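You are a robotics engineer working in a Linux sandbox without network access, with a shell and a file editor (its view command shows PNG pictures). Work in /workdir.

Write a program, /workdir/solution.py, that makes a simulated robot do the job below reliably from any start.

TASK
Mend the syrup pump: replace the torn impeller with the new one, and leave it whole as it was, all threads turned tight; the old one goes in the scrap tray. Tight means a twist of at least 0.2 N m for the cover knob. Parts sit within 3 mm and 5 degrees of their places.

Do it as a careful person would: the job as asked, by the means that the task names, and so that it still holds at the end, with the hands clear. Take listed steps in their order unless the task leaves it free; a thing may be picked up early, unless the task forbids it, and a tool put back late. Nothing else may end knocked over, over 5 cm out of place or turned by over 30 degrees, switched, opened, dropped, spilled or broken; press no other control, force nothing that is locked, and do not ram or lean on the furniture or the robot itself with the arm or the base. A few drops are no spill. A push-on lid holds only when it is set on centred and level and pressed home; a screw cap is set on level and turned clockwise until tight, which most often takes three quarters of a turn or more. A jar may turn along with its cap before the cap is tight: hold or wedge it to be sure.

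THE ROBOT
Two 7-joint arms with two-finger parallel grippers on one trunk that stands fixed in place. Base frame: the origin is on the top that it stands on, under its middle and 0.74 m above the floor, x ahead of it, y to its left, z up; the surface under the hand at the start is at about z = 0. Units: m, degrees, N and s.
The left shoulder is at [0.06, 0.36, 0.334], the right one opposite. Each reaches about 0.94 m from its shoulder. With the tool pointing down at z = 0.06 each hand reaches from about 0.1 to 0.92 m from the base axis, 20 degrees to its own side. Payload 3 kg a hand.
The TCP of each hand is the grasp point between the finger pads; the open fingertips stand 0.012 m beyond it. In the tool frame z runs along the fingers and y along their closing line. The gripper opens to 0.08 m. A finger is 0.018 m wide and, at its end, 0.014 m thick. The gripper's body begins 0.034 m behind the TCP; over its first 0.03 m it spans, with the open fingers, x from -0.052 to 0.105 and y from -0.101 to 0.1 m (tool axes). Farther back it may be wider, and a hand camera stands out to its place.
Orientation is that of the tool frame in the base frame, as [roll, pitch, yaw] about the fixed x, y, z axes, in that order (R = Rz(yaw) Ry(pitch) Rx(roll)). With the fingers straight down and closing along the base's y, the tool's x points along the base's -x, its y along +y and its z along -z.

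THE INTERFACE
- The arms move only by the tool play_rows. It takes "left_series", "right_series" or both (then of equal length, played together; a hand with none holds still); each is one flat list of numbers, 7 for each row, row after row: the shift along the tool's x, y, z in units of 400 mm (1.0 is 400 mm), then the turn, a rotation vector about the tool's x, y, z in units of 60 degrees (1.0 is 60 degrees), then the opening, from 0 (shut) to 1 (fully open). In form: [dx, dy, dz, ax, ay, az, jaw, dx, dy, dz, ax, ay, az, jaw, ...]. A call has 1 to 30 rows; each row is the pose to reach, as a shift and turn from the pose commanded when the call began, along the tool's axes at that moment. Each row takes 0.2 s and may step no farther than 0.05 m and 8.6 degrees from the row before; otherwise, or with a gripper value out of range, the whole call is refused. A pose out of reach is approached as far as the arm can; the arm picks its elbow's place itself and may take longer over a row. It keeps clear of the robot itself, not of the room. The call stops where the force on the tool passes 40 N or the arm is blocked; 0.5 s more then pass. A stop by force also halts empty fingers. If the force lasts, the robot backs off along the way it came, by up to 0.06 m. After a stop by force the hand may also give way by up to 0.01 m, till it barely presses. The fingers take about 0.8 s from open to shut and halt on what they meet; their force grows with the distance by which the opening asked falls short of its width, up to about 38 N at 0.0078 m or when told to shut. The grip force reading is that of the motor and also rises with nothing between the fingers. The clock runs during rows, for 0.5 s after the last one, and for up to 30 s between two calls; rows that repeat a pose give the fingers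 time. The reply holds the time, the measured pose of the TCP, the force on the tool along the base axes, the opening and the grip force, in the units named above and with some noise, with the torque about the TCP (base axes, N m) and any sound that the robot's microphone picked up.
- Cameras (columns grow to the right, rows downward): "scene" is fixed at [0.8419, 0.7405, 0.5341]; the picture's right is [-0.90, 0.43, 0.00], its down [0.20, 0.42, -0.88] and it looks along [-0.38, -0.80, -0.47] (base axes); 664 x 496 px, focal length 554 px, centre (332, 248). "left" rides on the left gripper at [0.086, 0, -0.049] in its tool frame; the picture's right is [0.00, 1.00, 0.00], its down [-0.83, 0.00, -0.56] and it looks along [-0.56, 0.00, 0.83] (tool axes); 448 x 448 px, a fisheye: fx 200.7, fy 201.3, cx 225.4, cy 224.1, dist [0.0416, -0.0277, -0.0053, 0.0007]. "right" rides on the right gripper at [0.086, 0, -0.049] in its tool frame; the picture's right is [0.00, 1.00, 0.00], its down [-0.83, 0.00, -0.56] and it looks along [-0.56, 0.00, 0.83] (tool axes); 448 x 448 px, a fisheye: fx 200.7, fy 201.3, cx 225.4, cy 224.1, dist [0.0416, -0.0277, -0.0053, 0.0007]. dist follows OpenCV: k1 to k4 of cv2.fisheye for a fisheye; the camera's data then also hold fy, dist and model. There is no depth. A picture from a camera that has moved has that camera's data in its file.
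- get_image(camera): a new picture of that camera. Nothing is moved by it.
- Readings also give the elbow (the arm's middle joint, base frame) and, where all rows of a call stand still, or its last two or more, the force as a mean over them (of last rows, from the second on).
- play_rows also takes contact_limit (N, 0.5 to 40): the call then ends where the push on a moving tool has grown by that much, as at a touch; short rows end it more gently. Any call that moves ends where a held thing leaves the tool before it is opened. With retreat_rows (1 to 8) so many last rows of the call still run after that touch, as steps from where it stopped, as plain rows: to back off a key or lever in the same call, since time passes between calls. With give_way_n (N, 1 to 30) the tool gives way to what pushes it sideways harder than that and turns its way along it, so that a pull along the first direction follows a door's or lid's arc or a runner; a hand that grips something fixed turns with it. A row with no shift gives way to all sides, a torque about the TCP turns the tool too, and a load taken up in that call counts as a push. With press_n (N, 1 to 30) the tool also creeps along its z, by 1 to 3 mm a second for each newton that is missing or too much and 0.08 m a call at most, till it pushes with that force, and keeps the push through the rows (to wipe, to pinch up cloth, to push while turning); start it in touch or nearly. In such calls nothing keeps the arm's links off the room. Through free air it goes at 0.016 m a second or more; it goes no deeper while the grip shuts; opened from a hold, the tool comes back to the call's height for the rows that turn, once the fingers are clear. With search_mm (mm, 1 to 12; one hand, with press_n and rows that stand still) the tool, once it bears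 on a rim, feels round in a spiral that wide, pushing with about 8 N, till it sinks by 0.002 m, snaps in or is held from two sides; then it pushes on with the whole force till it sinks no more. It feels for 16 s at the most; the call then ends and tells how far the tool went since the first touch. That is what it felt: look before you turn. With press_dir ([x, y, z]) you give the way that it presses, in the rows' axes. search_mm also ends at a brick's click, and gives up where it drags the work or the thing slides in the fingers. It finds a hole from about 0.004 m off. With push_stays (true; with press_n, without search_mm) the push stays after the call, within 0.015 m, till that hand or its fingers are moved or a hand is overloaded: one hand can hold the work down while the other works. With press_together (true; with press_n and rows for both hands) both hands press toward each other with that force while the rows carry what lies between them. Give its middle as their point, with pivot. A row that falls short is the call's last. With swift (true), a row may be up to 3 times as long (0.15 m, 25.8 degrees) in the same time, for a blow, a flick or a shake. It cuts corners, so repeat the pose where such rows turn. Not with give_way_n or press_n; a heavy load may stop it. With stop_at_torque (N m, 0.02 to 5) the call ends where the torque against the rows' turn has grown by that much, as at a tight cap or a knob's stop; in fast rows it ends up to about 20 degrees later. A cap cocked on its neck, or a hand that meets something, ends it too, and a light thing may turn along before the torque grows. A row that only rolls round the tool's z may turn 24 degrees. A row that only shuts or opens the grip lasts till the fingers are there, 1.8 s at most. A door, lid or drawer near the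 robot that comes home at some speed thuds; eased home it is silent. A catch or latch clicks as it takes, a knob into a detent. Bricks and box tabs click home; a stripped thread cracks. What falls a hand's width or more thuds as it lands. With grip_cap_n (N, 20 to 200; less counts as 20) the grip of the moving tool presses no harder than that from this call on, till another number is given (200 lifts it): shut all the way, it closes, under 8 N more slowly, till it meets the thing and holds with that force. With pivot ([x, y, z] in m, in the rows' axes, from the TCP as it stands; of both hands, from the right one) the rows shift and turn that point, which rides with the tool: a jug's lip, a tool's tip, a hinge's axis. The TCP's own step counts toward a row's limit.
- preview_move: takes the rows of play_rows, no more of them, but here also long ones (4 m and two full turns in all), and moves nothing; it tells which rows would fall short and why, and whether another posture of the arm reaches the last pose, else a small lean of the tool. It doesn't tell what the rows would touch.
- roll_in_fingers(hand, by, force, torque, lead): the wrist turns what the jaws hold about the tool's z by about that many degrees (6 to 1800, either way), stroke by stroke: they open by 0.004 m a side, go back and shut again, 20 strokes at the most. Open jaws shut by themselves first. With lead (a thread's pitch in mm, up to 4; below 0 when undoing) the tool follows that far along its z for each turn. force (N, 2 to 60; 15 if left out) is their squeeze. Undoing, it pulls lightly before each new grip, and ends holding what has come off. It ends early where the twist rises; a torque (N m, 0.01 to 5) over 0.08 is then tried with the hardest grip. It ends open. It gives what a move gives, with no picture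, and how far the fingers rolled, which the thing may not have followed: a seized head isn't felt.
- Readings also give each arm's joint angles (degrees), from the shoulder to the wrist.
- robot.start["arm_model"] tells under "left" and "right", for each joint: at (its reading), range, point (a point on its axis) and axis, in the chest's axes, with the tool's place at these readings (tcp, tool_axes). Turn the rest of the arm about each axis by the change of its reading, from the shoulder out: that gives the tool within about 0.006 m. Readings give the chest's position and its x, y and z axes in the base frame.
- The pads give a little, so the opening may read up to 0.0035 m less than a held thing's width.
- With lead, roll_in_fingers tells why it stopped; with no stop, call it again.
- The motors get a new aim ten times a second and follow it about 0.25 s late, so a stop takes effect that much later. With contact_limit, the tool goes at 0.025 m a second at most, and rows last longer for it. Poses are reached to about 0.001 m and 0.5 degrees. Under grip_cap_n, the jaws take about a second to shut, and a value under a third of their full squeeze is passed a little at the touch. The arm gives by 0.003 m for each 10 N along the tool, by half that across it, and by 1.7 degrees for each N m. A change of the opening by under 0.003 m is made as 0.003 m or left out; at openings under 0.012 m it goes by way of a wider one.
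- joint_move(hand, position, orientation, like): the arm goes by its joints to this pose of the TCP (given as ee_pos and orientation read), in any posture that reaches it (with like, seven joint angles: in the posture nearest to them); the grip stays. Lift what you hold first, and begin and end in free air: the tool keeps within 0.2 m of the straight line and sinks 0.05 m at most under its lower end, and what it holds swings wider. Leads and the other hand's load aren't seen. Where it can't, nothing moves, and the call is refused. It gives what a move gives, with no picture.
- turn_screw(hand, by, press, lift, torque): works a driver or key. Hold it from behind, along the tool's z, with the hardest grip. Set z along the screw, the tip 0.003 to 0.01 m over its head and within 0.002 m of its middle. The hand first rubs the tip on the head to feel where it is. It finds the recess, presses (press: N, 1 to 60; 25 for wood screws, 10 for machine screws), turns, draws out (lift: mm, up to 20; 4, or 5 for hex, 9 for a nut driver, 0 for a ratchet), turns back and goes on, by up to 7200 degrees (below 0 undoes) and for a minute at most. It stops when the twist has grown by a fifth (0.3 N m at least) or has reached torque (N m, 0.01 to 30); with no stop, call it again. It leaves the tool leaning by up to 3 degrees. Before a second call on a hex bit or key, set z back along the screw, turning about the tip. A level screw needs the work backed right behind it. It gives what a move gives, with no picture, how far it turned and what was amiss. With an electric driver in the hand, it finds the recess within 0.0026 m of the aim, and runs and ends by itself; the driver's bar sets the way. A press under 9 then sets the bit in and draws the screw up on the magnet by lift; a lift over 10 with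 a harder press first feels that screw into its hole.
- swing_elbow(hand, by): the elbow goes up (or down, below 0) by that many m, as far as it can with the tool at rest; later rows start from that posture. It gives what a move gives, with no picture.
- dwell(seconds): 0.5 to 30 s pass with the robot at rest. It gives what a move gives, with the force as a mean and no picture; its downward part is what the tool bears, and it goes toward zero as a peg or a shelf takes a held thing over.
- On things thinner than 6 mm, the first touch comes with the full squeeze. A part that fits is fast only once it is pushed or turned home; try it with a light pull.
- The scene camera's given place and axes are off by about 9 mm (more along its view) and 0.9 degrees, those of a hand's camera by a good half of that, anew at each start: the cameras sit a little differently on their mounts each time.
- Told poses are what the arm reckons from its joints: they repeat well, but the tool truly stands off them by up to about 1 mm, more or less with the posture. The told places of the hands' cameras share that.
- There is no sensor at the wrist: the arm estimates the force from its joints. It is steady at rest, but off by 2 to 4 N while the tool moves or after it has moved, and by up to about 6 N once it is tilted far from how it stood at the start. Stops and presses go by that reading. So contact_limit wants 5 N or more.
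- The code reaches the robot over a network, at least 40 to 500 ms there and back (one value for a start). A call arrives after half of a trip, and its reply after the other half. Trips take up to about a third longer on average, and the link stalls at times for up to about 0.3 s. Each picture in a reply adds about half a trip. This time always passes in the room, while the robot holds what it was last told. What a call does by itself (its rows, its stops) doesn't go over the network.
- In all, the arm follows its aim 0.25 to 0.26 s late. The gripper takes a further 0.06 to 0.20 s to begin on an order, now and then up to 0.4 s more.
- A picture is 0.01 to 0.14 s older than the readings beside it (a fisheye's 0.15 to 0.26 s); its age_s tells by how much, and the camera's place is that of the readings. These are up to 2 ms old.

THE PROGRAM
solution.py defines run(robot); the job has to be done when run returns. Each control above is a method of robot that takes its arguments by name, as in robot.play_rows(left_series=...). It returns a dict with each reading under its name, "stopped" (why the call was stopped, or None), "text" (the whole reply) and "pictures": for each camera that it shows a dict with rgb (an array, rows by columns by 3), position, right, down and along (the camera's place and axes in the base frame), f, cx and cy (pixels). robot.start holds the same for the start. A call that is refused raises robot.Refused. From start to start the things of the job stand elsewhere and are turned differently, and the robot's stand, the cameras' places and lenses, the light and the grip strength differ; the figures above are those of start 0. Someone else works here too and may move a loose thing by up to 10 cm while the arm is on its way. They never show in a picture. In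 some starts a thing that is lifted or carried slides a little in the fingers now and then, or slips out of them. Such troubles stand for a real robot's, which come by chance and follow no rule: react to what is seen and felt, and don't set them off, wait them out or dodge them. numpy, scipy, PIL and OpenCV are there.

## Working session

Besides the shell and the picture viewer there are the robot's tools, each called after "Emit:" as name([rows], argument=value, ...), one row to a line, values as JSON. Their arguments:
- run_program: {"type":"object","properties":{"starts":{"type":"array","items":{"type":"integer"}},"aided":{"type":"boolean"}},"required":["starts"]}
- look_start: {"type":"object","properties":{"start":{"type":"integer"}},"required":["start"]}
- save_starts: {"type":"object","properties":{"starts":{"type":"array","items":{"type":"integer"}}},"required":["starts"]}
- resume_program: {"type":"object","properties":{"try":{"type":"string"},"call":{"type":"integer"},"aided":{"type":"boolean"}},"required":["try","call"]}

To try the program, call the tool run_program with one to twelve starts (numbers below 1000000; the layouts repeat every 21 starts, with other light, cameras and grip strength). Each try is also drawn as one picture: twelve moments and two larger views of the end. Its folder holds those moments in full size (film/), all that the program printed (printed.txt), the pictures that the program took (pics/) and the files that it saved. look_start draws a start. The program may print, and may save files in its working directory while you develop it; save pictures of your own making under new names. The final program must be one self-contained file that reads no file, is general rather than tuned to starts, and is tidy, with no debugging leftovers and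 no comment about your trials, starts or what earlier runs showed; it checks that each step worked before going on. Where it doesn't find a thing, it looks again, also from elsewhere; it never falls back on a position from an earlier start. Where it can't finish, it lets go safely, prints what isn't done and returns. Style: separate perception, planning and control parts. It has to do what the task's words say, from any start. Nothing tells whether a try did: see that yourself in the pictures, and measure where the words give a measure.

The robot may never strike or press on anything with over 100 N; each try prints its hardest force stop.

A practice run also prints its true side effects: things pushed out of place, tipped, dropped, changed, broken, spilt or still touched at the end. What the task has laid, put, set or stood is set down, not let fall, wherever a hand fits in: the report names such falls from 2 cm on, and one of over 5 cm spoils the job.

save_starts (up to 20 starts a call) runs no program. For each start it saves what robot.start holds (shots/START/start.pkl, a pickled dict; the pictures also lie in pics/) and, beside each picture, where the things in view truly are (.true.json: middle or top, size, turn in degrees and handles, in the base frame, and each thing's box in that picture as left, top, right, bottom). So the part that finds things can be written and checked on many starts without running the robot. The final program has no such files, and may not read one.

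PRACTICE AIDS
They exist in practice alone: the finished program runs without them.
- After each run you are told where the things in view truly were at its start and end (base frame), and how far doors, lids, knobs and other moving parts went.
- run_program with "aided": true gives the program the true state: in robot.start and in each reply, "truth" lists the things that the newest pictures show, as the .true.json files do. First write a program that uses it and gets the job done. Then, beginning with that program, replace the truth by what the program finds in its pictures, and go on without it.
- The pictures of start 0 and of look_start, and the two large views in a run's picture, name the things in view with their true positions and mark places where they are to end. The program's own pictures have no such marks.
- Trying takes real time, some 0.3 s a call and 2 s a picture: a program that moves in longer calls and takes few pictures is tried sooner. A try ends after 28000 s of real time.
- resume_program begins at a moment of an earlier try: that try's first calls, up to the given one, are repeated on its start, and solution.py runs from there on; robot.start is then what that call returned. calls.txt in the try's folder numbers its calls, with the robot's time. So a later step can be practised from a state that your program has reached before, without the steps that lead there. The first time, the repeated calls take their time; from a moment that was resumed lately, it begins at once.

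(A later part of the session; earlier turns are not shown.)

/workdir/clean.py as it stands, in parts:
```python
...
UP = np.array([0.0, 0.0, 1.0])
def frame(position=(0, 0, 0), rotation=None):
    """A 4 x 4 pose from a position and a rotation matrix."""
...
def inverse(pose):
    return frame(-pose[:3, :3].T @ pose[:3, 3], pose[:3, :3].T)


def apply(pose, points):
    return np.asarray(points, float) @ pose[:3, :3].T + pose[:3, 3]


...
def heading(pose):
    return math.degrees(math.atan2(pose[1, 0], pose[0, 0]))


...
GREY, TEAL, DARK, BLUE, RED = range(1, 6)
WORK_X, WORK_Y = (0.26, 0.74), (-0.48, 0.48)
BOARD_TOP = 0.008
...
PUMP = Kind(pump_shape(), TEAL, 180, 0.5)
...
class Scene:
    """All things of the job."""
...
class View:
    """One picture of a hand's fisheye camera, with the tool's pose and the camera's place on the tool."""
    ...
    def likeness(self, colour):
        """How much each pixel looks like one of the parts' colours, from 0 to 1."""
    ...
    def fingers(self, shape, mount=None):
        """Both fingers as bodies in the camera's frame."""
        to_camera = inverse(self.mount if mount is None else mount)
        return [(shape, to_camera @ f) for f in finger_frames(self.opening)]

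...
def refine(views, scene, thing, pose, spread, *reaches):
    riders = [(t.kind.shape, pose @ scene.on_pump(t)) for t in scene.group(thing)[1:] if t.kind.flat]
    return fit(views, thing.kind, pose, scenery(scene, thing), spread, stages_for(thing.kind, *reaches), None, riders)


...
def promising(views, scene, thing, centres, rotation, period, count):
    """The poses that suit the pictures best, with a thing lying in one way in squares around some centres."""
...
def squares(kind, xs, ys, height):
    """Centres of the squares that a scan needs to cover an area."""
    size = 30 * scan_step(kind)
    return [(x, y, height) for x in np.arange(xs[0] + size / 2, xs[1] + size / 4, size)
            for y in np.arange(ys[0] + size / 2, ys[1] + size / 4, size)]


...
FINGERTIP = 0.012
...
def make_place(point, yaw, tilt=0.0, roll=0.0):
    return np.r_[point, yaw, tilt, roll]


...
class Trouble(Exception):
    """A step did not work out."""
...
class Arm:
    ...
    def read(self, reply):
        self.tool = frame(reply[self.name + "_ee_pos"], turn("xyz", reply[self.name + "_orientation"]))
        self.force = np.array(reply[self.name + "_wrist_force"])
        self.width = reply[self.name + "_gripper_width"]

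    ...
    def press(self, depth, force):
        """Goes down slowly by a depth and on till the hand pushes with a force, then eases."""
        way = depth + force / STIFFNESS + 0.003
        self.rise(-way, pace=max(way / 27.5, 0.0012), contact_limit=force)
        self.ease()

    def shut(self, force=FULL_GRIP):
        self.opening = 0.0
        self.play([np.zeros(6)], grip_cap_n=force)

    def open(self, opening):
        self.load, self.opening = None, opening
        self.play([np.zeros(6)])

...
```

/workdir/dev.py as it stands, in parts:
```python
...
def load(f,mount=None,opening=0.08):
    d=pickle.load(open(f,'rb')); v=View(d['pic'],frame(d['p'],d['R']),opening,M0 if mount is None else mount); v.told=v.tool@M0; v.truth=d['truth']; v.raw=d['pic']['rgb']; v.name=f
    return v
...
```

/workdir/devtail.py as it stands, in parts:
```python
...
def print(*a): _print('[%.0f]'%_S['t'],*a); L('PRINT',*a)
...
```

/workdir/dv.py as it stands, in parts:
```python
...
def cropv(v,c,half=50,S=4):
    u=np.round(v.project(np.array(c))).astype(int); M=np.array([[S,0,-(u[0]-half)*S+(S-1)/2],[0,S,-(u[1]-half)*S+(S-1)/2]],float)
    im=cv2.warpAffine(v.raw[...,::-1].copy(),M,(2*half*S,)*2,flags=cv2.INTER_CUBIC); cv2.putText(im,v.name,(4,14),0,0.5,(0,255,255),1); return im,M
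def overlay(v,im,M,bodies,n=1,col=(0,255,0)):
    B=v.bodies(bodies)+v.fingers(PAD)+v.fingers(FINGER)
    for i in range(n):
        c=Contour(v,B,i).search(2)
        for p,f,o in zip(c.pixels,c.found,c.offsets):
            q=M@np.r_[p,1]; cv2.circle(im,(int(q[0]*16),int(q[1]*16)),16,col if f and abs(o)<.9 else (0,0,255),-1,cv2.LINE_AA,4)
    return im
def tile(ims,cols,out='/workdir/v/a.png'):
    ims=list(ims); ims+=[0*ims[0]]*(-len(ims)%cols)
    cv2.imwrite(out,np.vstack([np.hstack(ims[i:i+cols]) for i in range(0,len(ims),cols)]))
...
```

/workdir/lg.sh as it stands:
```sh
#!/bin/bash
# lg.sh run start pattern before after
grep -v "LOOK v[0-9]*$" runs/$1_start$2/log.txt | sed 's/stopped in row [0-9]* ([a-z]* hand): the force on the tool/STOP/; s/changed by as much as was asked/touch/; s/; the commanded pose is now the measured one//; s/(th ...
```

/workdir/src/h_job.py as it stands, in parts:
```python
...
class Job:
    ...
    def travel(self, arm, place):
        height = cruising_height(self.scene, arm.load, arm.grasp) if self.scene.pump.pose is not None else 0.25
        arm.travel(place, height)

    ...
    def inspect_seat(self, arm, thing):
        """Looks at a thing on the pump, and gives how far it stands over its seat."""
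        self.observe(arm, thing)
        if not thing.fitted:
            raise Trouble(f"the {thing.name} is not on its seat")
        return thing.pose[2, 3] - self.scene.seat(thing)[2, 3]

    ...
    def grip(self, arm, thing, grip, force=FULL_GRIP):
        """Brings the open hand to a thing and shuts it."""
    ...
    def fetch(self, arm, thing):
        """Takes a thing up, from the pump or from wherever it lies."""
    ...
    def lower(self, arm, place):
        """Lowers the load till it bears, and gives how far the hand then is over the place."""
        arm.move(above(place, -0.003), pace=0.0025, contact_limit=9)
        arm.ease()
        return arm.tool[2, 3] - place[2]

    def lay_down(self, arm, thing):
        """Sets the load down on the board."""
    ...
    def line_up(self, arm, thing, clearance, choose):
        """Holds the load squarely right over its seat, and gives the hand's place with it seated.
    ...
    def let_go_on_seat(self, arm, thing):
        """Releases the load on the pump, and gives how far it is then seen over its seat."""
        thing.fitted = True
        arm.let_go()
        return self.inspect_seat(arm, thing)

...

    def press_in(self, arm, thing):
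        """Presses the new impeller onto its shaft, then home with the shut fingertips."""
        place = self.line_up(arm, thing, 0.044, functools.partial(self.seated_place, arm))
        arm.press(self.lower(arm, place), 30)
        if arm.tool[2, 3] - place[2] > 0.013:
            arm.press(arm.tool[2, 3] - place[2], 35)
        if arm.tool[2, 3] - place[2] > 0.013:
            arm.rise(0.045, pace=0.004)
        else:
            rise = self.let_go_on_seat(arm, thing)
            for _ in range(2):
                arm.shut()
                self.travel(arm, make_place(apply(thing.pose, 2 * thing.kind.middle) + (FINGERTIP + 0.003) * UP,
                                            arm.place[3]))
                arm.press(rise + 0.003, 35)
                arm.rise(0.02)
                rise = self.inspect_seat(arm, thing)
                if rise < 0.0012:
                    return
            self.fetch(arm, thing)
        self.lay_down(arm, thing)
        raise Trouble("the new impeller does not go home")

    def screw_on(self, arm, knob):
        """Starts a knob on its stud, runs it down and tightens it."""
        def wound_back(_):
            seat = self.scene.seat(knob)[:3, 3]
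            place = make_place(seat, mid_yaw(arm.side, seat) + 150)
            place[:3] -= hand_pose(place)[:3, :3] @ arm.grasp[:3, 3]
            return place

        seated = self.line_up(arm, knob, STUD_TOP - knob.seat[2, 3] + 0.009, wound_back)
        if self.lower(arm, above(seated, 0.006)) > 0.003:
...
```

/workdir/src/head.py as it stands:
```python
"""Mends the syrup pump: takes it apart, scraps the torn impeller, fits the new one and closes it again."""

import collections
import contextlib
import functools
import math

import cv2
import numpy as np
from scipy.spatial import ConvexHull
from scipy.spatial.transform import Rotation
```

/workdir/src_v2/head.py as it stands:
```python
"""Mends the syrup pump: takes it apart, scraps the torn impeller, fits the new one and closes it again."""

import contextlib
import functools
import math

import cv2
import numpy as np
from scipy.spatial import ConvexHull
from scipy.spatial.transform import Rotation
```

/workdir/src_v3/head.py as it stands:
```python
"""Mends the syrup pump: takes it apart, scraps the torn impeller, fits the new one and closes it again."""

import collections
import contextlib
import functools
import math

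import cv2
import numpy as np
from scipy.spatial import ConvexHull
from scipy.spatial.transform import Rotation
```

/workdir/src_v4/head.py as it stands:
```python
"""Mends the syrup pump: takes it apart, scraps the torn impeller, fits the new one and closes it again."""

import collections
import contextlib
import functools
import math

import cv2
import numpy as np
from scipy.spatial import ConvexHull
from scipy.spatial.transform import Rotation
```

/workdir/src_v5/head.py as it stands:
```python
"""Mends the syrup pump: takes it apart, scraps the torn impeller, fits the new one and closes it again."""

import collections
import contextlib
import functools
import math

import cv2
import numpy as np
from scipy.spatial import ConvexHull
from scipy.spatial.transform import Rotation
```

```bash
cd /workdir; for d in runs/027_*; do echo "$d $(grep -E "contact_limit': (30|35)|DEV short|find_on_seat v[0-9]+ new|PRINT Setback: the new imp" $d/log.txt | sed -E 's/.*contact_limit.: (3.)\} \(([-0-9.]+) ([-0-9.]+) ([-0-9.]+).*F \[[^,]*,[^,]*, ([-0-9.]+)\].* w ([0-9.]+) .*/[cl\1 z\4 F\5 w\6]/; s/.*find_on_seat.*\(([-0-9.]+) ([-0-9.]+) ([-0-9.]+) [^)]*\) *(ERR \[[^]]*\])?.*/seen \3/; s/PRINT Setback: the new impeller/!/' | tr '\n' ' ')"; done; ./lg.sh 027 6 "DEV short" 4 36
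```

```text
runs/027_start1 PRINT DEV short [cl30 z122.2 F9.7 w0.016] [cl35 z105.9 F-0.5 w0.016] seen 71.6 [cl35 z119.5 F-0.1 w0.0] seen 71.4 seen 71.4 
runs/027_start104 PRINT DEV short [cl30 z122.5 F11.9 w0.0159] [cl35 z104.6 F0.5 w0.0159] seen 73.0 [cl35 z120.6 F0.6 w0.0] seen 72.3 seen 72.2 
runs/027_start13 PRINT DEV short [cl30 z123.6 F14.0 w0.0158] [cl35 z106.9 F2.5 w0.0158] seen 71.6 [cl35 z120.3 F2.6 w0.0] seen 70.9 seen 71.8 
runs/027_start14 [cl30 z106.8 F-1.4 w0.0159] seen 71.7 [cl35 z120.5 F2.5 w0.0] seen 72.4 seen 72.2 
runs/027_start2 [cl30 z104.4 F1.8 w0.016] seen 72.6 [cl35 z120.4 F0.1 w0.0] seen 72.2 seen 72.2 
runs/027_start6 PRINT DEV short [cl30 z122.7 F15.4 w0.016] [cl35 z113.4 F3.7 w0.016] seen 79.6 [cl35 z126.6 F1.9 w0.0] seen 78.3 [cl35 z124.3 F-0.3 w0.0] seen 75.5 seen 75.8 ! does not go home. [cl30 z106.5 F1.1 w0.016] seen 72.1 [cl35 z120.5 F1.3 w0.0] seen 72.0 seen 72.1 
find_near v024 pump e0.83 c1.00 s0.81 (524.3 21.0 8.1 y89.8 l0.0) ERR [0.3, -0.0, 0.1] yaw -0.2 tt 0 0.2s
find_in_hand v024 new impeller e0.78 c1.00 s0.69 (525.0 19.1 116.3 y177.1 l2.9) ERR [0.6, -0.1, -0.7] yaw -0.9 tt 2 0.6s change [-2.2  0.2  0.5] lean 2.6
#211 419.3 l  (524.5 21.3 146.6 y-57.3 t2.7) F [-1.1, 0.4, 2.0] w 0.016 46.2  
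#212 422.0 l {'cl': 9} (524.1 21.3 129.9 y-57.3 t2.6) F [-1.2, -1.1, 1.1] w 0.0156 46.7 STOP touch; the commanded pose now lies on the row's line, as far along as the tool got 
PRINT DEV short
#213 425.3 l {'cl': 30} (524.3 21.4 122.7 y-57.3 t2.8) F [-5.1, 3.0, 15.4] w 0.016 45.7  
#214 426.4 l  (524.2 21.5 122.7 y-57.3 t2.7) F [-0.8, -0.4, 2.5] w 0.016 45.7  
#215 431.0 l {'cl': 35} (524.0 21.5 113.4 y-57.2 t2.7) F [-4.6, 2.9, 3.7] w 0.016 46.2 STOP touch; the commanded pose now lies on the row's line, as far along as the tool got 
#216 432.5 l  (524.0 21.5 113.4 y-57.2 t2.7) F [-1.1, 0.3, 1.6] w 0.032 0.0  
#217 433.8 l  (525.7 19.5 152.8 y-57.2 t2.7) F [-1.0, 0.0, 0.5] w 0.032 0.0  
#218 434.9 l  (525.3 20.6 151.8 y-59.9 t0.1) F [-0.9, -0.6, 0.8] w 0.0348 0.0  
find_near v025 pump e0.80 c1.00 s1.00 (524.2 20.7 8.1 y89.9 l0.0) ERR [0.2, 0.7, 0.1] yaw -0.1 tt 0 0.1s
find_on_seat v025 new impeller e0.82 c1.00 s0.93 (524.2 20.7 79.6 y122.3 l0.0) ERR [0.2, 0.7, 0.6] yaw 0.3 tt 2 0.4s
#220 437.0 l {'cap': 200} (525.2 20.3 151.7 y-60.0 t-0.2) F [-0.3, -0.8, 0.6] w 0.0 34.6  
#221 438.3 l  (524.6 20.5 129.7 y-60.0 t-0.2) F [1.3, 0.3, 0.5] w 0.0 35.7  
#222 442.1 l {'cl': 35} (525.3 19.7 126.6 y-60.0 t-0.1) F [-0.2, 0.7, 1.9] w 0.0 35.9 STOP touch; the commanded pose now lies on the row's line, as far along as the tool got 
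#223 443.6 l  (524.5 20.0 146.5 y-59.9 t-0.2) F [-0.3, -0.9, 0.1] w 0.0 35.2  
#224 444.7 l  (523.9 21.3 153.4 y-57.6 t-0.2) F [-2.0, -0.3, 0.8] w 0.034 0.0  
find_near v026 pump e0.80 c1.00 s0.99 (524.6 20.8 8.1 y89.8 l0.0) ERR [0.6, 0.8, 0.1] yaw -0.2 tt 0 0.1s
find_on_seat v026 new impeller e0.83 c1.00 s0.92 (524.6 20.8 78.3 y121.7 l0.1) ERR [0.6, 0.8, 0.3] yaw -0.3 tt 1 0.4s
#226 446.9 l {'cap': 200} (524.0 21.3 153.3 y-57.6 t-0.2) F [-1.9, -0.3, 0.9] w 0.0 36.2  
#227 448.1 l  (524.1 21.3 129.5 y-57.6 t-0.2) F [-0.7, 0.5, 0.3] w 0.0 36.2  
#228 452.2 l {'cl': 35} (524.4 21.6 124.3 y-57.8 t0.1) F [-0.5, -0.3, -0.3] w 0.0 35.7 STOP touch; the commanded pose now lies on the row's line, as far along as the tool got 
#229 453.5 l  (524.0 21.1 144.3 y-57.7 t0.0) F [0.6, -0.7, 0.4] w 0.0 35.5  
#230 454.6 l  (525.1 20.5 152.4 y-58.1 t-0.2) F [1.6, -0.2, 0.5] w 0.034 0.0  
find_near v027 pump e0.81 c1.00 s0.99 (524.5 20.7 8.1 y89.8 l0.0) ERR [0.5, 0.7, 0.1] yaw -0.2 tt 0 0.1s
find_on_seat v027 new impeller e0.82 c1.00 s0.90 (524.5 20.6 75.5 y121.5 l0.1) ERR [0.5, 0.7, -0.5] yaw -0.5 tt 1 0.3s
FETCH left new impeller
#232 456.4 l  (524.0 21.1 149.9 y-58.1 t-0.1) F [2.5, -1.0, 1.1] w 0.034 0.0  
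find_near v028 pump e0.82 c1.00 s0.99 (524.1 20.7 8.1 y89.7 l0.0) ERR [0.1, 0.7, 0.1] yaw -0.3 tt 0 0.1s
find_on_seat v028 new impeller e0.80 c1.00 s0.90 (524.2 20.7 75.8 y121.8 l0.1) ERR [0.2, 0.7, -0.2] yaw -0.2 tt 1 0.3s
#234 458.3 l  (524.0 21.1 149.9 y-58.1 t-0.2) F [2.5, -1.0, 1.2] w 0.034 0.0  
#235 460.9 l {'cl': 14} (523.8 19.9 109.5 y-58.1 t-0.1) F [0.7, -1.3, 0.9] w 0.034 0.1  
#236 462.2 l {'cap': 200} (524.2 20.2 109.7 y-58.0 t-0.2) F [1.9, 0.0, 1.2] w 0.016 45.6  
#237 465.5 l  (524.1 20.8 154.6 y-58.1 t-0.1) F [1.5, 0.1, -0.2] w 0.016 46.4  
LAY_DOWN left new impeller
#238 470.5 l  (453.0 179.0 61.6 y-59.2 t-0.4) F [0.6, -0.2, -0.4] w 0.0152 46.1  
#239 LOOK v029 HELD new impeller ERR [-0.2, 0.4, -1.3] yaw -0.4 tt 1 tooltilt -0.4
find_in_hand v029 new impeller e0.69 c1.00 s0.67 (452.8 178.4 29.4 y-179.2 l0.9) ERR [-0.2, -0.3, 0.4] yaw -0.2 tt 1 0.4s change [-0.8 -0.4 -1.7] lean 0.6
#240 472.3 l  (454.4 180.2 52.2 y-60.2 t0.3) F [0.5, -0.7, -0.4] w 0.0156 45.8  
#241 474.5 l {'cl': 9} (455.0 179.5 40.7 y-60.2 t0.2) F [0.4, 0.6, 0.9] w 0.016 46.0 STOP touch; the commanded pose now lies on the row's line, as far along as the tool got 
```

```bash
cd /workdir && python3 - <<'E'
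s=open('/workdir/src/h_job.py').read()
a=s.index('    def press_in('); b=s.index('    def screw_on(')
new='''    def press_in(self, arm, thing):
        """Presses the new impeller onto its shaft. If it jams, it is taken off again for a fresh grip."""
        place = self.line_up(arm, thing, 0.044, functools.partial(self.seated_place, arm))
        missing = self.lower(arm, place)
        for force in (30, 35):
            arm.press(missing, force)
            missing = arm.tool[2, 3] - place[2]
            if missing < 0.013:
                if self.push_home(arm, thing):
                    return
                self.fetch(arm, thing)
                break
        else:
            arm.rise(0.045, pace=0.004)
        self.lay_down(arm, thing)
        raise Trouble(f"the {thing.name} does not go home")

    def push_home(self, arm, thing):
        """Lets go of the load on its shaft and pushes it down with the shut fingers. Tells whether it is home."""
        rise = self.let_go_on_seat(arm, thing)
        for _ in range(3):
            arm.shut()
            top = apply(thing.pose, 2 * thing.kind.middle)
            self.travel(arm, make_place(top + (FINGERTIP + 0.003) * UP, arm.place[3]))
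            arm.press(rise + 0.003, 35)
            arm.rise(0.02)
            rise = self.inspect_seat(arm, thing)
            if rise < 0.0012:
                return True
        return False

'''
open('/workdir/src/h_job.py','w').write(s[:a]+new+s[b:])
E
./build.sh && cmp clean.py solution.py && wc -l solution.py && awk 'length>120' solution.py | wc -l; grep -nE "open\(['\"]|pickle|truth|DEV|start [0-9]|trial|earlier" solution.py; grep -n "print(" solution.py; rm -rf src_v6; cp -r src src_v6
```

```text
1841 solution.py
0
1796:                print(f"Setback: {trouble}.")
1840:            print(f"Stopped: {trouble}.")
1841:    print("Not done: " + ", ".join(job.to_do) + "." if job.to_do else "The pump is mended.")
```

Emit:
run_program(starts=[210,213,214,216,217,219,220,222,223,225,226,228])

```text
start 210: the program ran to its end; ended at 24 s after 10 calls; force stops 0; side effects: none; picture: runs/028_start210/film.png
truly, at the start (base frame, m): new impeller middle [0.418, 0.157, 0.026], turned 37.0 degrees; wear plate middle [0.525, 0.02, 0.096], turned 90.0 degrees; pump cover middle [0.525, 0.02, 0.113], turned 90.0 degrees; cover knob middle [0.525, -0.026, 0.124], turned 90.0 degrees; cover knob middle [0.525, 0.066, 0.124], turned 90.0 degrees; scrap tray top [0.535, 0.3, 0.012], turned 90.0 degrees; scrap tray middle [0.535, 0.3, 0.02], turned 90.0 degrees; syrup pump middle [0.525, 0.02, 0.062], turned 90.0 degrees; tape dispenser middle [0.55, 0.65, 0.196], turned -90.0 degrees; syrup pump board middle [0.535, 0.02, 0.008], turned 90.0 degrees; stapler arm middle [0.34, 0.659, 0.201], turned to -0.0 degrees (shut 0.0, open 9.0); stapler middle [0.34, 0.66, 0.176], turned -100.0 degrees
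truly, at the end (base frame, m): new impeller middle [0.418, 0.157, 0.026], turned 37.0 degrees; wear plate middle [0.525, 0.02, 0.096], turned 90.0 degrees; pump cover middle [0.525, 0.02, 0.113], turned 90.0 degrees; cover knob middle [0.525, -0.026, 0.124], turned 90.0 degrees; cover knob middle [0.525, 0.066, 0.124], turned 90.0 degrees; scrap tray top [0.535, 0.3, 0.012], turned 90.0 degrees; tape dispenser middle [0.55, 0.65, 0.196], turned -90.0 degrees; scrap tray middle [0.535, 0.3, 0.02], turned 90.0 degrees; cheesecloth middle [0.27, -0.409, 0.028], its own corners [[0.286, -0.39, 0.009], [0.327, -0.301, 0.005], [0.294, -0.473, 0.03], [0.23, -0.557, 0.001]], 21% lying open
truly, parts that move: stapler arm turns from 0 (shut) to 9 (open) degrees: -0 at the start, -0 to -0 on the way, -0 at the end
Stopped: the pump was not found.
Not done: taking off the right knob, taking off the left knob, taking off the cover, taking off the wear plate, scrapping the torn impeller, fitting the new impeller, putting back the wear plate, putting back the cover, putting back the left knob, putting back the right knob.

start 213: the program ran to its end; ended at 813 s after 419 calls; force stops 0; side effects: none; picture: runs/028_start213/film.png
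truly, at the start (base frame, m): new impeller middle [0.431, -0.006, 0.026], turned 106.0 degrees; wear plate middle [0.525, 0.02, 0.096], turned 90.0 degrees; pump cover middle [0.525, 0.02, 0.113], turned 90.0 degrees; cover knob middle [0.525, -0.026, 0.124], turned 90.0 degrees; cover knob middle [0.525, 0.066, 0.124], turned 90.0 degrees; scrap tray top [0.535, 0.3, 0.012], turned 90.0 degrees; scrap tray middle [0.535, 0.3, 0.02], turned 90.0 degrees; syrup pump middle [0.525, 0.02, 0.062], turned 90.0 degrees; syrup pump leaflet middle [0.204, 0.056, 0.133], turned 80.0 degrees; syrup pump board middle [0.535, 0.02, 0.008], turned 90.0 degrees; stapler middle [0.34, 0.66, 0.176], turned -100.0 degrees; stapler arm middle [0.34, 0.659, 0.201], turned to -0.0 degrees (shut 0.0, open 9.0); tape dispenser middle [0.55, 0.65, 0.196], turned -90.0 degrees
truly, at the end (base frame, m): new impeller middle [0.525, 0.02, 0.09], turned 150.0 degrees; wear plate middle [0.526, 0.02, 0.096], turned 90.0 degrees; pump cover middle [0.526, 0.02, 0.113], turned 90.0 degrees; cover knob middle [0.525, -0.026, 0.124], turned -16.0 degrees; cover knob middle [0.526, 0.066, 0.124], turned -71.0 degrees; torn impeller middle [0.536, 0.301, 0.03], turned 90.0 degrees; scrap tray top [0.535, 0.3, 0.012], turned 90.0 degrees; tape dispenser middle [0.55, 0.65, 0.196], turned -90.0 degrees; stapler arm middle [0.34, 0.659, 0.201], turned to -0.0 degrees (shut 0.0, open 9.0); stapler middle [0.34, 0.66, 0.176], turned -100.0 degrees; scrap tray middle [0.535, 0.3, 0.02], turned 90.0 degrees; cheesecloth middle [0.27, -0.409, 0.028], its own corners [[0.286, -0.39, 0.009], [0.327, -0.301, 0.005], [0.294, -0.473, 0.03], [0.23, -0.557, 0.001]], 21% lying open
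truly, parts that move: stapler arm turns from 0 (shut) to 9 (open) degrees: -0 at the start, -0 to -0 on the way, -0 at the end
Setback: the cover slipped out of the fingers.
The pump is mended.

start 214: the program ran to its end; ended at 892 s after 453 calls; force stops 0; side effects: none; picture: runs/028_start214/film.png
truly, at the start (base frame, m): new impeller middle [0.397, 0.07, 0.026], turned -118.0 degrees; wear plate middle [0.525, 0.02, 0.096], turned 90.0 degrees; pump cover middle [0.525, 0.02, 0.113], turned 90.0 degrees; cover knob middle [0.525, -0.026, 0.124], turned 90.0 degrees; cover knob middle [0.525, 0.066, 0.124], turned 90.0 degrees; scrap tray top [0.535, 0.3, 0.012], turned 90.0 degrees; scrap tray middle [0.535, 0.3, 0.02], turned 90.0 degrees; tape dispenser middle [0.55, 0.65, 0.196], turned -90.0 degrees; stapler arm middle [0.34, 0.659, 0.201], turned to -0.0 degrees (shut 0.0, open 9.0); stapler middle [0.34, 0.66, 0.176], turned -100.0 degrees; syrup pump middle [0.525, 0.02, 0.062], turned 90.0 degrees; syrup pump board middle [0.535, 0.02, 0.008], turned 90.0 degrees
truly, at the end (base frame, m): new impeller middle [0.523, 0.021, 0.09], turned 150.0 degrees; wear plate middle [0.523, 0.022, 0.096], turned 90.0 degrees; pump cover middle [0.523, 0.021, 0.113], turned 90.0 degrees; cover knob middle [0.523, -0.025, 0.124], turned -16.0 degrees; cover knob middle [0.522, 0.067, 0.124], turned -73.0 degrees; torn impeller middle [0.534, 0.302, 0.03], turned 90.0 degrees; scrap tray top [0.535, 0.3, 0.012], turned 90.0 degrees; tape dispenser middle [0.55, 0.65, 0.196], turned -90.0 degrees; scrap tray middle [0.535, 0.3, 0.02], turned 90.0 degrees; cheesecloth middle [0.27, -0.409, 0.028], its own corners [[0.286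, -0.39, 0.009], [0.327, -0.301, 0.005], [0.294, -0.473, 0.03], [0.23, -0.557, 0.001]], 21% lying open
truly, parts that move: stapler arm turns from 0 (shut) to 9 (open) degrees: -0 at the start, -0 to -0 on the way, -0 at the end
Setback: the new impeller does not go home.
The pump is mended.

start 216: the program ran to its end; ended at 831 s after 371 calls; force stops 1, the hardest at 40 N; side effects: none; picture: runs/028_start216/film.png
truly, at the start (base frame, m): new impeller middle [0.426, 0.162, 0.026], turned -69.0 degrees; wear plate middle [0.525, 0.02, 0.096], turned 90.0 degrees; pump cover middle [0.525, 0.02, 0.113], turned 90.0 degrees; cover knob middle [0.525, -0.026, 0.124], turned 90.0 degrees; cover knob middle [0.525, 0.066, 0.124], turned 90.0 degrees; scrap tray top [0.535, 0.3, 0.012], turned 90.0 degrees; syrup pump middle [0.525, 0.02, 0.062], turned 90.0 degrees; scrap tray middle [0.535, 0.3, 0.02], turned 90.0 degrees; syrup pump board middle [0.535, 0.02, 0.008], turned 90.0 degrees; tape dispenser middle [0.55, 0.65, 0.196], turned -90.0 degrees; stapler arm middle [0.34, 0.659, 0.201], turned to -0.0 degrees (shut 0.0, open 9.0); stapler middle [0.34, 0.66, 0.176], turned -100.0 degrees
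truly, at the end (base frame, m): new impeller middle [0.526, 0.02, 0.09], turned 89.0 degrees; wear plate middle [0.526, 0.02, 0.096], turned 90.0 degrees; pump cover middle [0.526, 0.019, 0.113], turned 90.0 degrees; cover knob middle [0.525, -0.026, 0.124], turned -15.0 degrees; cover knob middle [0.525, 0.066, 0.124], turned -69.0 degrees; torn impeller middle [0.536, 0.302, 0.03], turned 90.0 degrees; scrap tray top [0.535, 0.3, 0.012], turned 90.0 degrees; scrap tray middle [0.535, 0.3, 0.02], turned 90.0 degrees; cheesecloth middle [0.27, -0.409, 0.028], its own corners [[0.286, -0.39, 0.009], [0.327, -0.301, 0.005], [0.294, -0.473, 0.03], [0.23, -0.557, 0.001]], 21% lying open
truly, parts that move: stapler arm turns from 0 (shut) to 9 (open) degrees: -0 at the start, -0 to -0 on the way, -0 at the end
The pump is mended.

start 217: the program ran to its end; ended at 720 s after 365 calls; force stops 0; side effects: none; picture: runs/028_start217/film.png
truly, at the start (base frame, m): new impeller middle [0.371, -0.074, 0.026], turned 159.0 degrees; wear plate middle [0.475, -0.03, 0.096], turned 90.0 degrees; pump cover middle [0.475, -0.03, 0.113], turned 90.0 degrees; cover knob middle [0.475, -0.076, 0.124], turned 90.0 degrees; cover knob middle [0.475, 0.016, 0.124], turned 90.0 degrees; scrap tray top [0.485, 0.25, 0.012], turned 90.0 degrees; scrap tray middle [0.485, 0.25, 0.02], turned 90.0 degrees; syrup pump middle [0.475, -0.03, 0.062], turned 90.0 degrees; tape dispenser middle [0.5, 0.6, 0.196], turned -90.0 degrees; syrup pump board middle [0.485, -0.03, 0.008], turned 90.0 degrees
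truly, at the end (base frame, m): new impeller middle [0.476, -0.03, 0.09], turned 150.0 degrees; wear plate middle [0.476, -0.03, 0.096], turned 90.0 degrees; pump cover middle [0.476, -0.03, 0.113], turned 90.0 degrees; cover knob middle [0.476, -0.076, 0.124], turned -9.0 degrees; cover knob middle [0.476, 0.016, 0.124], turned -64.0 degrees; torn impeller middle [0.485, 0.252, 0.03], turned 90.0 degrees; scrap tray top [0.485, 0.25, 0.012], turned 90.0 degrees; tape dispenser middle [0.5, 0.6, 0.196], turned -90.0 degrees; stapler arm middle [0.29, 0.609, 0.201], turned to -0.0 degrees (shut 0.0, open 9.0); stapler middle [0.29, 0.61, 0.176], turned -100.0 degrees; scrap tray middle [0.485, 0.25, 0.02], turned 90.0 degrees; cheesecloth middle [0.22, -0.459, 0.028], its own corners [[0.236, -0.44, 0.009], [0.277, -0.351, 0.005], [0.244, -0.523, 0.03], [0.18, -0.607, 0.001]], 21% lying open
truly, parts that move: stapler arm turns from 0 (shut) to 9 (open) degrees: -0 at the start, -0 to -0 on the way, -0 at the end
The pump is mended.

start 219: the program ran to its end; ended at 807 s after 392 calls; force stops 0; side effects: none; picture: runs/028_start219/film.png
truly, at the start (base frame, m): new impeller middle [0.423, 0.132, 0.026], turned -53.0 degrees; wear plate middle [0.525, 0.02, 0.096], turned 90.0 degrees; pump cover middle [0.525, 0.02, 0.113], turned 90.0 degrees; cover knob middle [0.525, -0.026, 0.124], turned 90.0 degrees; cover knob middle [0.525, 0.066, 0.124], turned 90.0 degrees; scrap tray top [0.48, 0.266, 0.012], turned -86.0 degrees; scrap tray middle [0.48, 0.266, 0.02], turned -86.0 degrees; syrup pump middle [0.525, 0.02, 0.062], turned 90.0 degrees; syrup pump board middle [0.535, 0.02, 0.008], turned 90.0 degrees; tape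 dispenser middle [0.55, 0.65, 0.196], turned -90.0 degrees
truly, at the end (base frame, m): new impeller middle [0.525, 0.02, 0.09], turned -30.0 degrees; wear plate middle [0.525, 0.02, 0.096], turned 90.0 degrees; pump cover middle [0.525, 0.02, 0.113], turned 90.0 degrees; cover knob middle [0.525, -0.026, 0.124], turned -66.0 degrees; cover knob middle [0.525, 0.066, 0.124], turned -62.0 degrees; torn impeller middle [0.479, 0.267, 0.03], turned 96.0 degrees; scrap tray top [0.48, 0.266, 0.012], turned -86.0 degrees; scrap tray middle [0.48, 0.266, 0.02], turned -86.0 degrees; cheesecloth middle [0.27, -0.409, 0.028], its own corners [[0.286, -0.391, 0.009], [0.327, -0.301, 0.005], [0.294, -0.474, 0.03], [0.23, -0.557, 0.001]], 21% lying open
The pump is mended.

start 220: the program ran to its end; ended at 1074 s after 461 calls; force stops 0; side effects: none; picture: runs/028_start220/film.png
truly, at the start (base frame, m): new impeller middle [0.424, -0.019, 0.026], turned 164.0 degrees; wear plate middle [0.525, 0.02, 0.096], turned 90.0 degrees; pump cover middle [0.525, 0.02, 0.113], turned 90.0 degrees; cover knob middle [0.525, -0.026, 0.124], turned 90.0 degrees; cover knob middle [0.525, 0.066, 0.124], turned 90.0 degrees; scrap tray top [0.535, 0.3, 0.012], turned 90.0 degrees; syrup pump middle [0.525, 0.02, 0.062], turned 90.0 degrees; syrup pump board middle [0.535, 0.02, 0.008], turned 90.0 degrees; scrap tray middle [0.535, 0.3, 0.02], turned 90.0 degrees
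truly, at the end (base frame, m): new impeller middle [0.525, 0.02, 0.09], turned 152.0 degrees; wear plate middle [0.526, 0.02, 0.096], turned 90.0 degrees; pump cover middle [0.525, 0.02, 0.113], turned 90.0 degrees; cover knob middle [0.525, -0.026, 0.124], turned -128.0 degrees; cover knob middle [0.526, 0.066, 0.124], turned -8.0 degrees; torn impeller middle [0.536, 0.301, 0.03], turned 90.0 degrees; scrap tray top [0.536, 0.3, 0.012], turned 90.0 degrees; tape dispenser middle [0.55, 0.65, 0.196], turned -90.0 degrees; stapler arm middle [0.34, 0.659, 0.201], turned to -0.0 degrees (shut 0.0, open 9.0); stapler middle [0.34, 0.66, 0.176], turned -100.0 degrees; scrap tray middle [0.536, 0.3, 0.02], turned 90.0 degrees; cheesecloth middle [0.27, -0.409, 0.028], its own corners [[0.286, -0.39, 0.009], [0.327, -0.301, 0.005], [0.294, -0.473, 0.03], [0.23, -0.557, 0.001]], 21% lying open
truly, parts that move: stapler arm turns from 0 (shut) to 9 (open) degrees: -0 at the start, -0 to -0 on the way, -0 at the end
Setback: the right knob slipped out of the fingers.
Setback: the left knob slipped out of the fingers.
The pump is mended.

start 222: the program ran to its end; ended at 862 s after 402 calls; force stops 0; side effects: none; picture: runs/028_start222/film.png
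truly, at the start (base frame, m): new impeller middle [0.617, 0.013, 0.026], turned 90.0 degrees; wear plate middle [0.525, -0.03, 0.096], turned 90.0 degrees; pump cover middle [0.525, -0.03, 0.113], turned 90.0 degrees; cover knob middle [0.525, -0.076, 0.124], turned 90.0 degrees; cover knob middle [0.525, 0.016, 0.124], turned 90.0 degrees; scrap tray top [0.535, 0.25, 0.012], turned 90.0 degrees; tape dispenser middle [0.55, 0.6, 0.196], turned -90.0 degrees; scrap tray middle [0.535, 0.25, 0.02], turned 90.0 degrees; stapler arm middle [0.34, 0.609, 0.201], turned to -0.0 degrees (shut 0.0, open 9.0); stapler middle [0.34, 0.61, 0.176], turned -100.0 degrees; syrup pump middle [0.525, -0.03, 0.062], turned 90.0 degrees; syrup pump leaflet middle [0.235, -0.055, 0.133], turned 93.0 degrees; syrup pump board middle [0.535, -0.03, 0.008], turned 90.0 degrees
truly, at the end (base frame, m): new impeller middle [0.526, -0.03, 0.09], turned 150.0 degrees; wear plate middle [0.526, -0.03, 0.096], turned 90.0 degrees; pump cover middle [0.526, -0.03, 0.113], turned 90.0 degrees; cover knob middle [0.526, -0.076, 0.124], turned -14.0 degrees; cover knob middle [0.526, 0.016, 0.124], turned -73.0 degrees; torn impeller middle [0.535, 0.252, 0.03], turned 89.0 degrees; scrap tray top [0.536, 0.25, 0.012], turned 90.0 degrees; cheesecloth middle [0.27, -0.459, 0.028], its own corners [[0.286, -0.44, 0.009], [0.327, -0.351, 0.005], [0.294, -0.523, 0.03], [0.23, -0.607, 0.001]], 21% lying open; scrap tray middle [0.536, 0.25, 0.02], turned 90.0 degrees
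truly, parts that move: stapler arm turns from 0 (shut) to 9 (open) degrees: -0 at the start, -0 to -0 on the way, -0 at the end
Setback: the torn impeller slipped out of the fingers.
The pump is mended.

start 223: the program ran to its end; ended at 781 s after 374 calls; force stops 0; side effects: none; picture: runs/028_start223/film.png
truly, at the start (base frame, m): new impeller middle [0.391, 0.191, 0.026], turned -67.0 degrees; wear plate middle [0.525, 0.02, 0.096], turned 90.0 degrees; pump cover middle [0.525, 0.02, 0.113], turned 90.0 degrees; cover knob middle [0.525, -0.026, 0.124], turned 90.0 degrees; cover knob middle [0.525, 0.066, 0.124], turned 90.0 degrees; scrap tray top [0.535, 0.3, 0.012], turned 90.0 degrees; syrup pump middle [0.525, 0.02, 0.062], turned 90.0 degrees; tape dispenser middle [0.55, 0.65, 0.196], turned -90.0 degrees; syrup pump board middle [0.535, 0.02, 0.008], turned 90.0 degrees; stapler arm middle [0.34, 0.658, 0.201], turned to -0.0 degrees (shut 0.0, open 9.0); scrap tray middle [0.535, 0.3, 0.02], turned 90.0 degrees; stapler middle [0.34, 0.66, 0.176], turned -100.0 degrees
truly, at the end (base frame, m): new impeller middle [0.526, 0.02, 0.09], turned -30.0 degrees; wear plate middle [0.526, 0.02, 0.096], turned 90.0 degrees; pump cover middle [0.526, 0.02, 0.113], turned 90.0 degrees; cover knob middle [0.526, -0.026, 0.124], turned -11.0 degrees; cover knob middle [0.526, 0.066, 0.124], turned -129.0 degrees; torn impeller middle [0.535, 0.302, 0.03], turned 89.0 degrees; scrap tray top [0.536, 0.3, 0.012], turned 90.0 degrees; scrap tray middle [0.536, 0.3, 0.02], turned 90.0 degrees; cheesecloth middle [0.27, -0.409, 0.028], its own corners [[0.286, -0.391, 0.009], [0.327, -0.301, 0.005], [0.294, -0.474, 0.03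], [0.23, -0.557, 0.001]], 21% lying open
truly, parts that move: stapler arm turns from 0 (shut) to 9 (open) degrees: -0 at the start, -0 to -0 on the way, -0 at the end
The pump is mended.

start 225: the program ran to its end; ended at 1023 s after 472 calls; force stops 0; side effects: none; picture: runs/028_start225/film.png
truly, at the start (base frame, m): new impeller middle [0.401, 0.206, 0.026], turned 27.0 degrees; wear plate middle [0.525, 0.02, 0.096], turned 90.0 degrees; pump cover middle [0.525, 0.02, 0.113], turned 90.0 degrees; cover knob middle [0.525, -0.026, 0.124], turned 90.0 degrees; cover knob middle [0.525, 0.066, 0.124], turned 90.0 degrees; scrap tray top [0.535, 0.3, 0.012], turned 90.0 degrees; syrup pump middle [0.525, 0.02, 0.062], turned 90.0 degrees; syrup pump board middle [0.535, 0.02, 0.008], turned 90.0 degrees; scrap tray middle [0.535, 0.3, 0.02], turned 90.0 degrees; stapler arm middle [0.34, 0.658, 0.201], turned to -0.0 degrees (shut 0.0, open 9.0); stapler middle [0.34, 0.66, 0.176], turned -100.0 degrees; tape dispenser middle [0.55, 0.65, 0.196], turned -90.0 degrees; syrup pump leaflet middle [0.219, -0.011, 0.133], turned 80.0 degrees
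truly, at the end (base frame, m): new impeller middle [0.525, 0.019, 0.09], turned 151.0 degrees; wear plate middle [0.526, 0.019, 0.096], turned 90.0 degrees; pump cover middle [0.525, 0.019, 0.113], turned 90.0 degrees; cover knob middle [0.525, -0.027, 0.124], turned 107.0 degrees; cover knob middle [0.525, 0.065, 0.124], turned -62.0 degrees; torn impeller middle [0.534, 0.302, 0.03], turned 90.0 degrees; scrap tray top [0.535, 0.3, 0.012], turned 90.0 degrees; tape dispenser middle [0.55, 0.65, 0.196], turned -90.0 degrees; scrap tray middle [0.535, 0.3, 0.02], turned 90.0 degrees; cheesecloth middle [0.27, -0.409, 0.028], its own corners [[0.286, -0.391, 0.009], [0.327, -0.301, 0.005], [0.294, -0.474, 0.03], [0.23, -0.557, 0.001]], 21% lying open
truly, parts that move: stapler arm turns from 0 (shut) to 9 (open) degrees: -0 at the start, -0 to -0 on the way, -0 at the end
Setback: the new impeller does not go home.
The pump is mended.

start 226: the program ran to its end; ended at 758 s after 389 calls; force stops 0; side effects: none; picture: runs/028_start226/film.png
truly, at the start (base frame, m): new impeller middle [0.571, 0.119, 0.026], turned -78.0 degrees; wear plate middle [0.525, -0.03, 0.096], turned 90.0 degrees; pump cover middle [0.525, -0.03, 0.113], turned 90.0 degrees; cover knob middle [0.525, -0.076, 0.124], turned 90.0 degrees; cover knob middle [0.525, 0.016, 0.124], turned 90.0 degrees; scrap tray top [0.535, 0.25, 0.012], turned 90.0 degrees; syrup pump middle [0.525, -0.03, 0.062], turned 90.0 degrees; syrup pump board middle [0.535, -0.03, 0.008], turned 90.0 degrees; scrap tray middle [0.535, 0.25, 0.02], turned 90.0 degrees; tape dispenser middle [0.55, 0.6, 0.196], turned -90.0 degrees
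truly, at the end (base frame, m): new impeller middle [0.526, -0.03, 0.09], turned -30.0 degrees; wear plate middle [0.526, -0.03, 0.096], turned 90.0 degrees; pump cover middle [0.526, -0.031, 0.113], turned 90.0 degrees; cover knob middle [0.526, -0.076, 0.124], turned -7.0 degrees; cover knob middle [0.525, 0.016, 0.124], turned -1.0 degrees; torn impeller middle [0.536, 0.251, 0.03], turned 90.0 degrees; scrap tray top [0.535, 0.25, 0.012], turned 90.0 degrees; tape dispenser middle [0.55, 0.6, 0.196], turned -90.0 degrees; stapler arm middle [0.34, 0.609, 0.201], turned to -0.0 degrees (shut 0.0, open 9.0); stapler middle [0.34, 0.61, 0.176], turned -100.0 degrees; cheesecloth middle [0.27, -0.459, 0.028], its own corners [[0.286, -0.44, 0.009], [0.327, -0.351, 0.005], [0.294, -0.523, 0.03], [0.23, -0.607, 0.001]], 21% lying open; scrap tray middle [0.535, 0.25, 0.02], turned 90.0 degrees; marker pen middle [0.1, 0.61, 0.169], turned -170.0 degrees
truly, parts that move: stapler arm turns from 0 (shut) to 9 (open) degrees: -0 at the start, -0 to -0 on the way, -0 at the end
Setback: the cover slipped out of the fingers.
The pump is mended.

start 228: the program ran to its end; ended at 761 s after 361 calls; force stops 0; side effects: none; picture: runs/028_start228/film.png
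truly, at the start (base frame, m): new impeller middle [0.384, 0.044, 0.026], turned 156.0 degrees; wear plate middle [0.525, -0.03, 0.096], turned 90.0 degrees; pump cover middle [0.525, -0.03, 0.113], turned 90.0 degrees; cover knob middle [0.525, -0.076, 0.124], turned 90.0 degrees; cover knob middle [0.525, 0.016, 0.124], turned 90.0 degrees; scrap tray top [0.535, 0.25, 0.012], turned 90.0 degrees; scrap tray middle [0.535, 0.25, 0.02], turned 90.0 degrees; tape dispenser middle [0.55, 0.6, 0.196], turned -90.0 degrees; syrup pump middle [0.525, -0.03, 0.062], turned 90.0 degrees; syrup pump board middle [0.535, -0.03, 0.008], turned 90.0 degrees; syrup pump leaflet middle [0.228, -0.022, 0.133], turned 95.0 degrees
truly, at the end (base frame, m): new impeller middle [0.526, -0.03, 0.09], turned -91.0 degrees; wear plate middle [0.526, -0.029, 0.096], turned 90.0 degrees; pump cover middle [0.525, -0.03, 0.113], turned 90.0 degrees; cover knob middle [0.525, -0.076, 0.124], turned -18.0 degrees; cover knob middle [0.526, 0.016, 0.124], turned -66.0 degrees; torn impeller middle [0.536, 0.252, 0.03], turned 90.0 degrees; scrap tray top [0.535, 0.25, 0.012], turned 90.0 degrees; cheesecloth middle [0.27, -0.459, 0.028], its own corners [[0.286, -0.44, 0.009], [0.327, -0.351, 0.005], [0.294, -0.523, 0.03], [0.23, -0.607, 0.001]], 21% lying open; scrap tray middle [0.535, 0.25, 0.02], turned 90.0 degrees
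The pump is mended.
```

```bash
cd /workdir; ls runs/028_start210 runs/028_start210/pics; cat runs/028_start210/calls.txt; cat runs/028_start210/pics/$(ls runs/028_start210/pics | grep left.json | tail -1); python3 - <<'E'
import cv2,glob,numpy as np
f=sorted(glob.glob('/workdir/runs/028_start210/pics/*left.png'))+sorted(glob.glob('/workdir/runs/028_start210/pics/*right.png'))
print(f)
ims=[cv2.imread(x) for x in f]; ims+=[0*ims[0]]*(-len(ims)%3)
cv2.imwrite('/workdir/v/a.png',np.vstack([np.hstack(ims[i:i+3]) for i in range(0,len(ims),3)]))
E
```

```text
runs/028_start210:
calls.txt
film
film.png
pics
printed.txt
solution.py

runs/028_start210/pics:
000_left.json
000_left.png
000_right.json
000_right.png
000_scene.json
000_scene.png
004_left.json
004_left.png
006_left.json
006_left.png
009_left.json
009_left.png
011_left.json
011_left.png
1 2.6 s play_rows
2 5.3 s play_rows
3 5.4 s get_image
4 9.4 s play_rows
5 9.5 s get_image
6 14.1 s play_rows
7 14.2 s get_image
8 18.7 s play_rows
9 18.8 s get_image
10 23.8 s play_rows
{"position": [0.5897, 0.1193, 0.3696], "right": [-0.0019, 1.0, 0.0002], "down": [0.9443, 0.0017, 0.329], "along": [0.329, 0.0009, -0.9443], "f": 200.7, "cx": 225.4, "cy": 224.1, "fy": 201.3, "dist": [0.0416, -0.0277, -0.0053, 0.0007], "model": "fisheye", "age_s": 0.211}['/workdir/runs/028_start210/pics/000_left.png', '/workdir/runs/028_start210/pics/004_left.png', '/workdir/runs/028_start210/pics/006_left.png', '/workdir/runs/028_start210/pics/009_left.png', '/workdir/runs/028_start210/pics/011_left.png', '/workdir/runs/028_start210/pics/000_right.png']
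```

View /workdir/v/a.png

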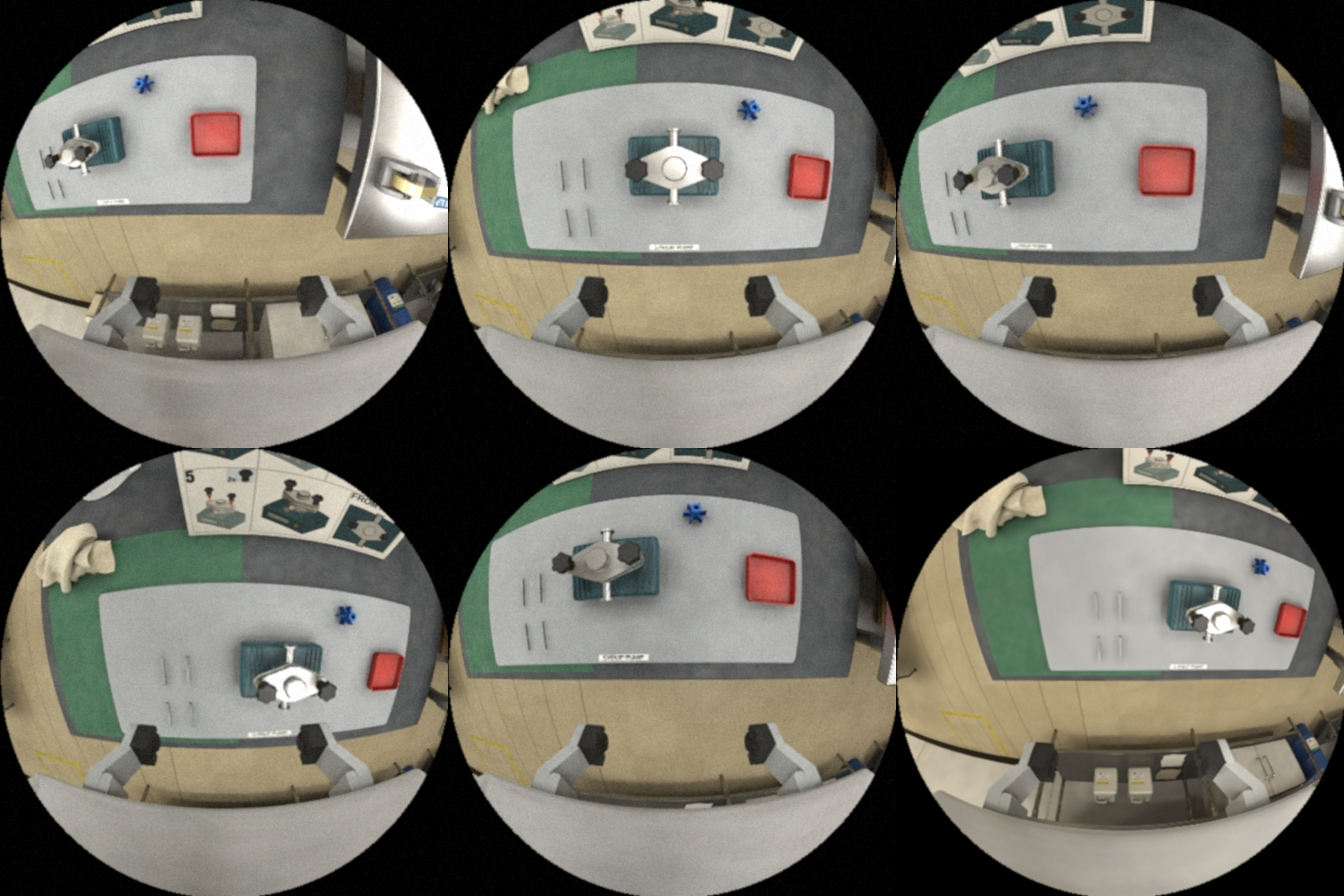

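```bash
cd /workdir && cat > /tmp/h1.py <<'E'
exec(open('/workdir/dv.py').read())
import json
MOUNT=frame((0.086,0,-0.049),Rotation.from_matrix(np.c_[(0,1,0),(-0.8290,0,-0.5592),(-0.5592,0,0.8290)]).as_matrix())
def PV(run,name,opening=0.08):
    p=f'/workdir/runs/{run}/pics/{name}'; d=json.load(open(p+'.json')); d['rgb']=cv2.imread(p+'.png')[...,::-1].copy()
    cam=frame(d['position'],Rotation.from_matrix(np.c_[d['right'],d['down'],d['along']]).as_matrix())
    v=View(d,cam@inverse(MOUNT),opening,MOUNT); v.raw=d['rgb']; v.name=name; return v
E
cat > /tmp/h2.py <<'E'
exec(open('/tmp/h1.py').read())
ims=[]
for n in ('004','006','009','011'):
    v=PV('028_start210',n+'_left'); sc=Scene(); th=sc.pump
    print(n,v.tool[:3,3])
    ps=promising([v],sc,th,squares(PUMP,WORK_X,WORK_Y,BOARD_TOP),np.eye(3),180,8)
    ss=sorted([refine([v],sc,th,p,(0.006,0.006,0,0,0,6),6,3) for p in ps],key=lambda s:-s.score)
    for s in ss[:3]: print('  ',round(s.score,2),'e%.2f c%.2f s%.2f'%(s.edges,s.colour,s.seen),s.pose[:3,3]*1e3,round(heading(s.pose)))
    im,M=cropv(v,(.525,.02,.06),70,3); s=ss[0]
    ims.append(overlay(v,im,M,[(PUMP.shape,s.pose)]+[(t.kind.shape,s.pose@t.seat) for t in (sc.plate,sc.cover)],3))
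    ims.append(cv2.cvtColor((cv2.warpAffine(v.likeness(TEAL),M,im.shape[:2])*255).astype(np.uint8),cv2.COLOR_GRAY2BGR))
tile(ims,4)
E
python3 /tmp/h2.py
```

```text
004 [0.58 0.02 0.3 ]
   0.49 e0.49 c1.00 s0.98 [523.51  19.19   8.  ] 89
   0.19 e0.30 c0.64 s0.99 [522.53  -1.85   8.  ] 90
   0.19 e0.29 c0.63 s0.98 [459.1   18.55   8.  ] 90
006 [0.58 0.22 0.3 ]
   0.46 e0.46 c1.00 s0.97 [526.26  24.84   8.  ] 89
   0.32 e0.32 c0.99 s0.97 [523.89   2.5    8.  ] 90
   0.27 e0.33 c0.82 s0.97 [498.71  48.65   8.  ] -180
009 [ 0.48 -0.08  0.3 ]
   0.44 e0.44 c1.00 s0.97 [522.36  19.98   8.  ] 90
   0.32 e0.36 c0.91 s0.97 [548.15  -2.76   8.  ] 0
   0.26 e0.41 c0.63 s0.98 [497.5    9.77   8.  ] 126
011 [0.66 0.12 0.3 ]
   0.48 e0.48 c1.00 s0.97 [527.69  23.45   8.  ] 88
   0.26 e0.32 c0.82 s0.97 [524.21   1.05   8.  ] 90
   0.21 e0.26 c0.79 s0.98 [498.91  45.71   8.  ] 180
```

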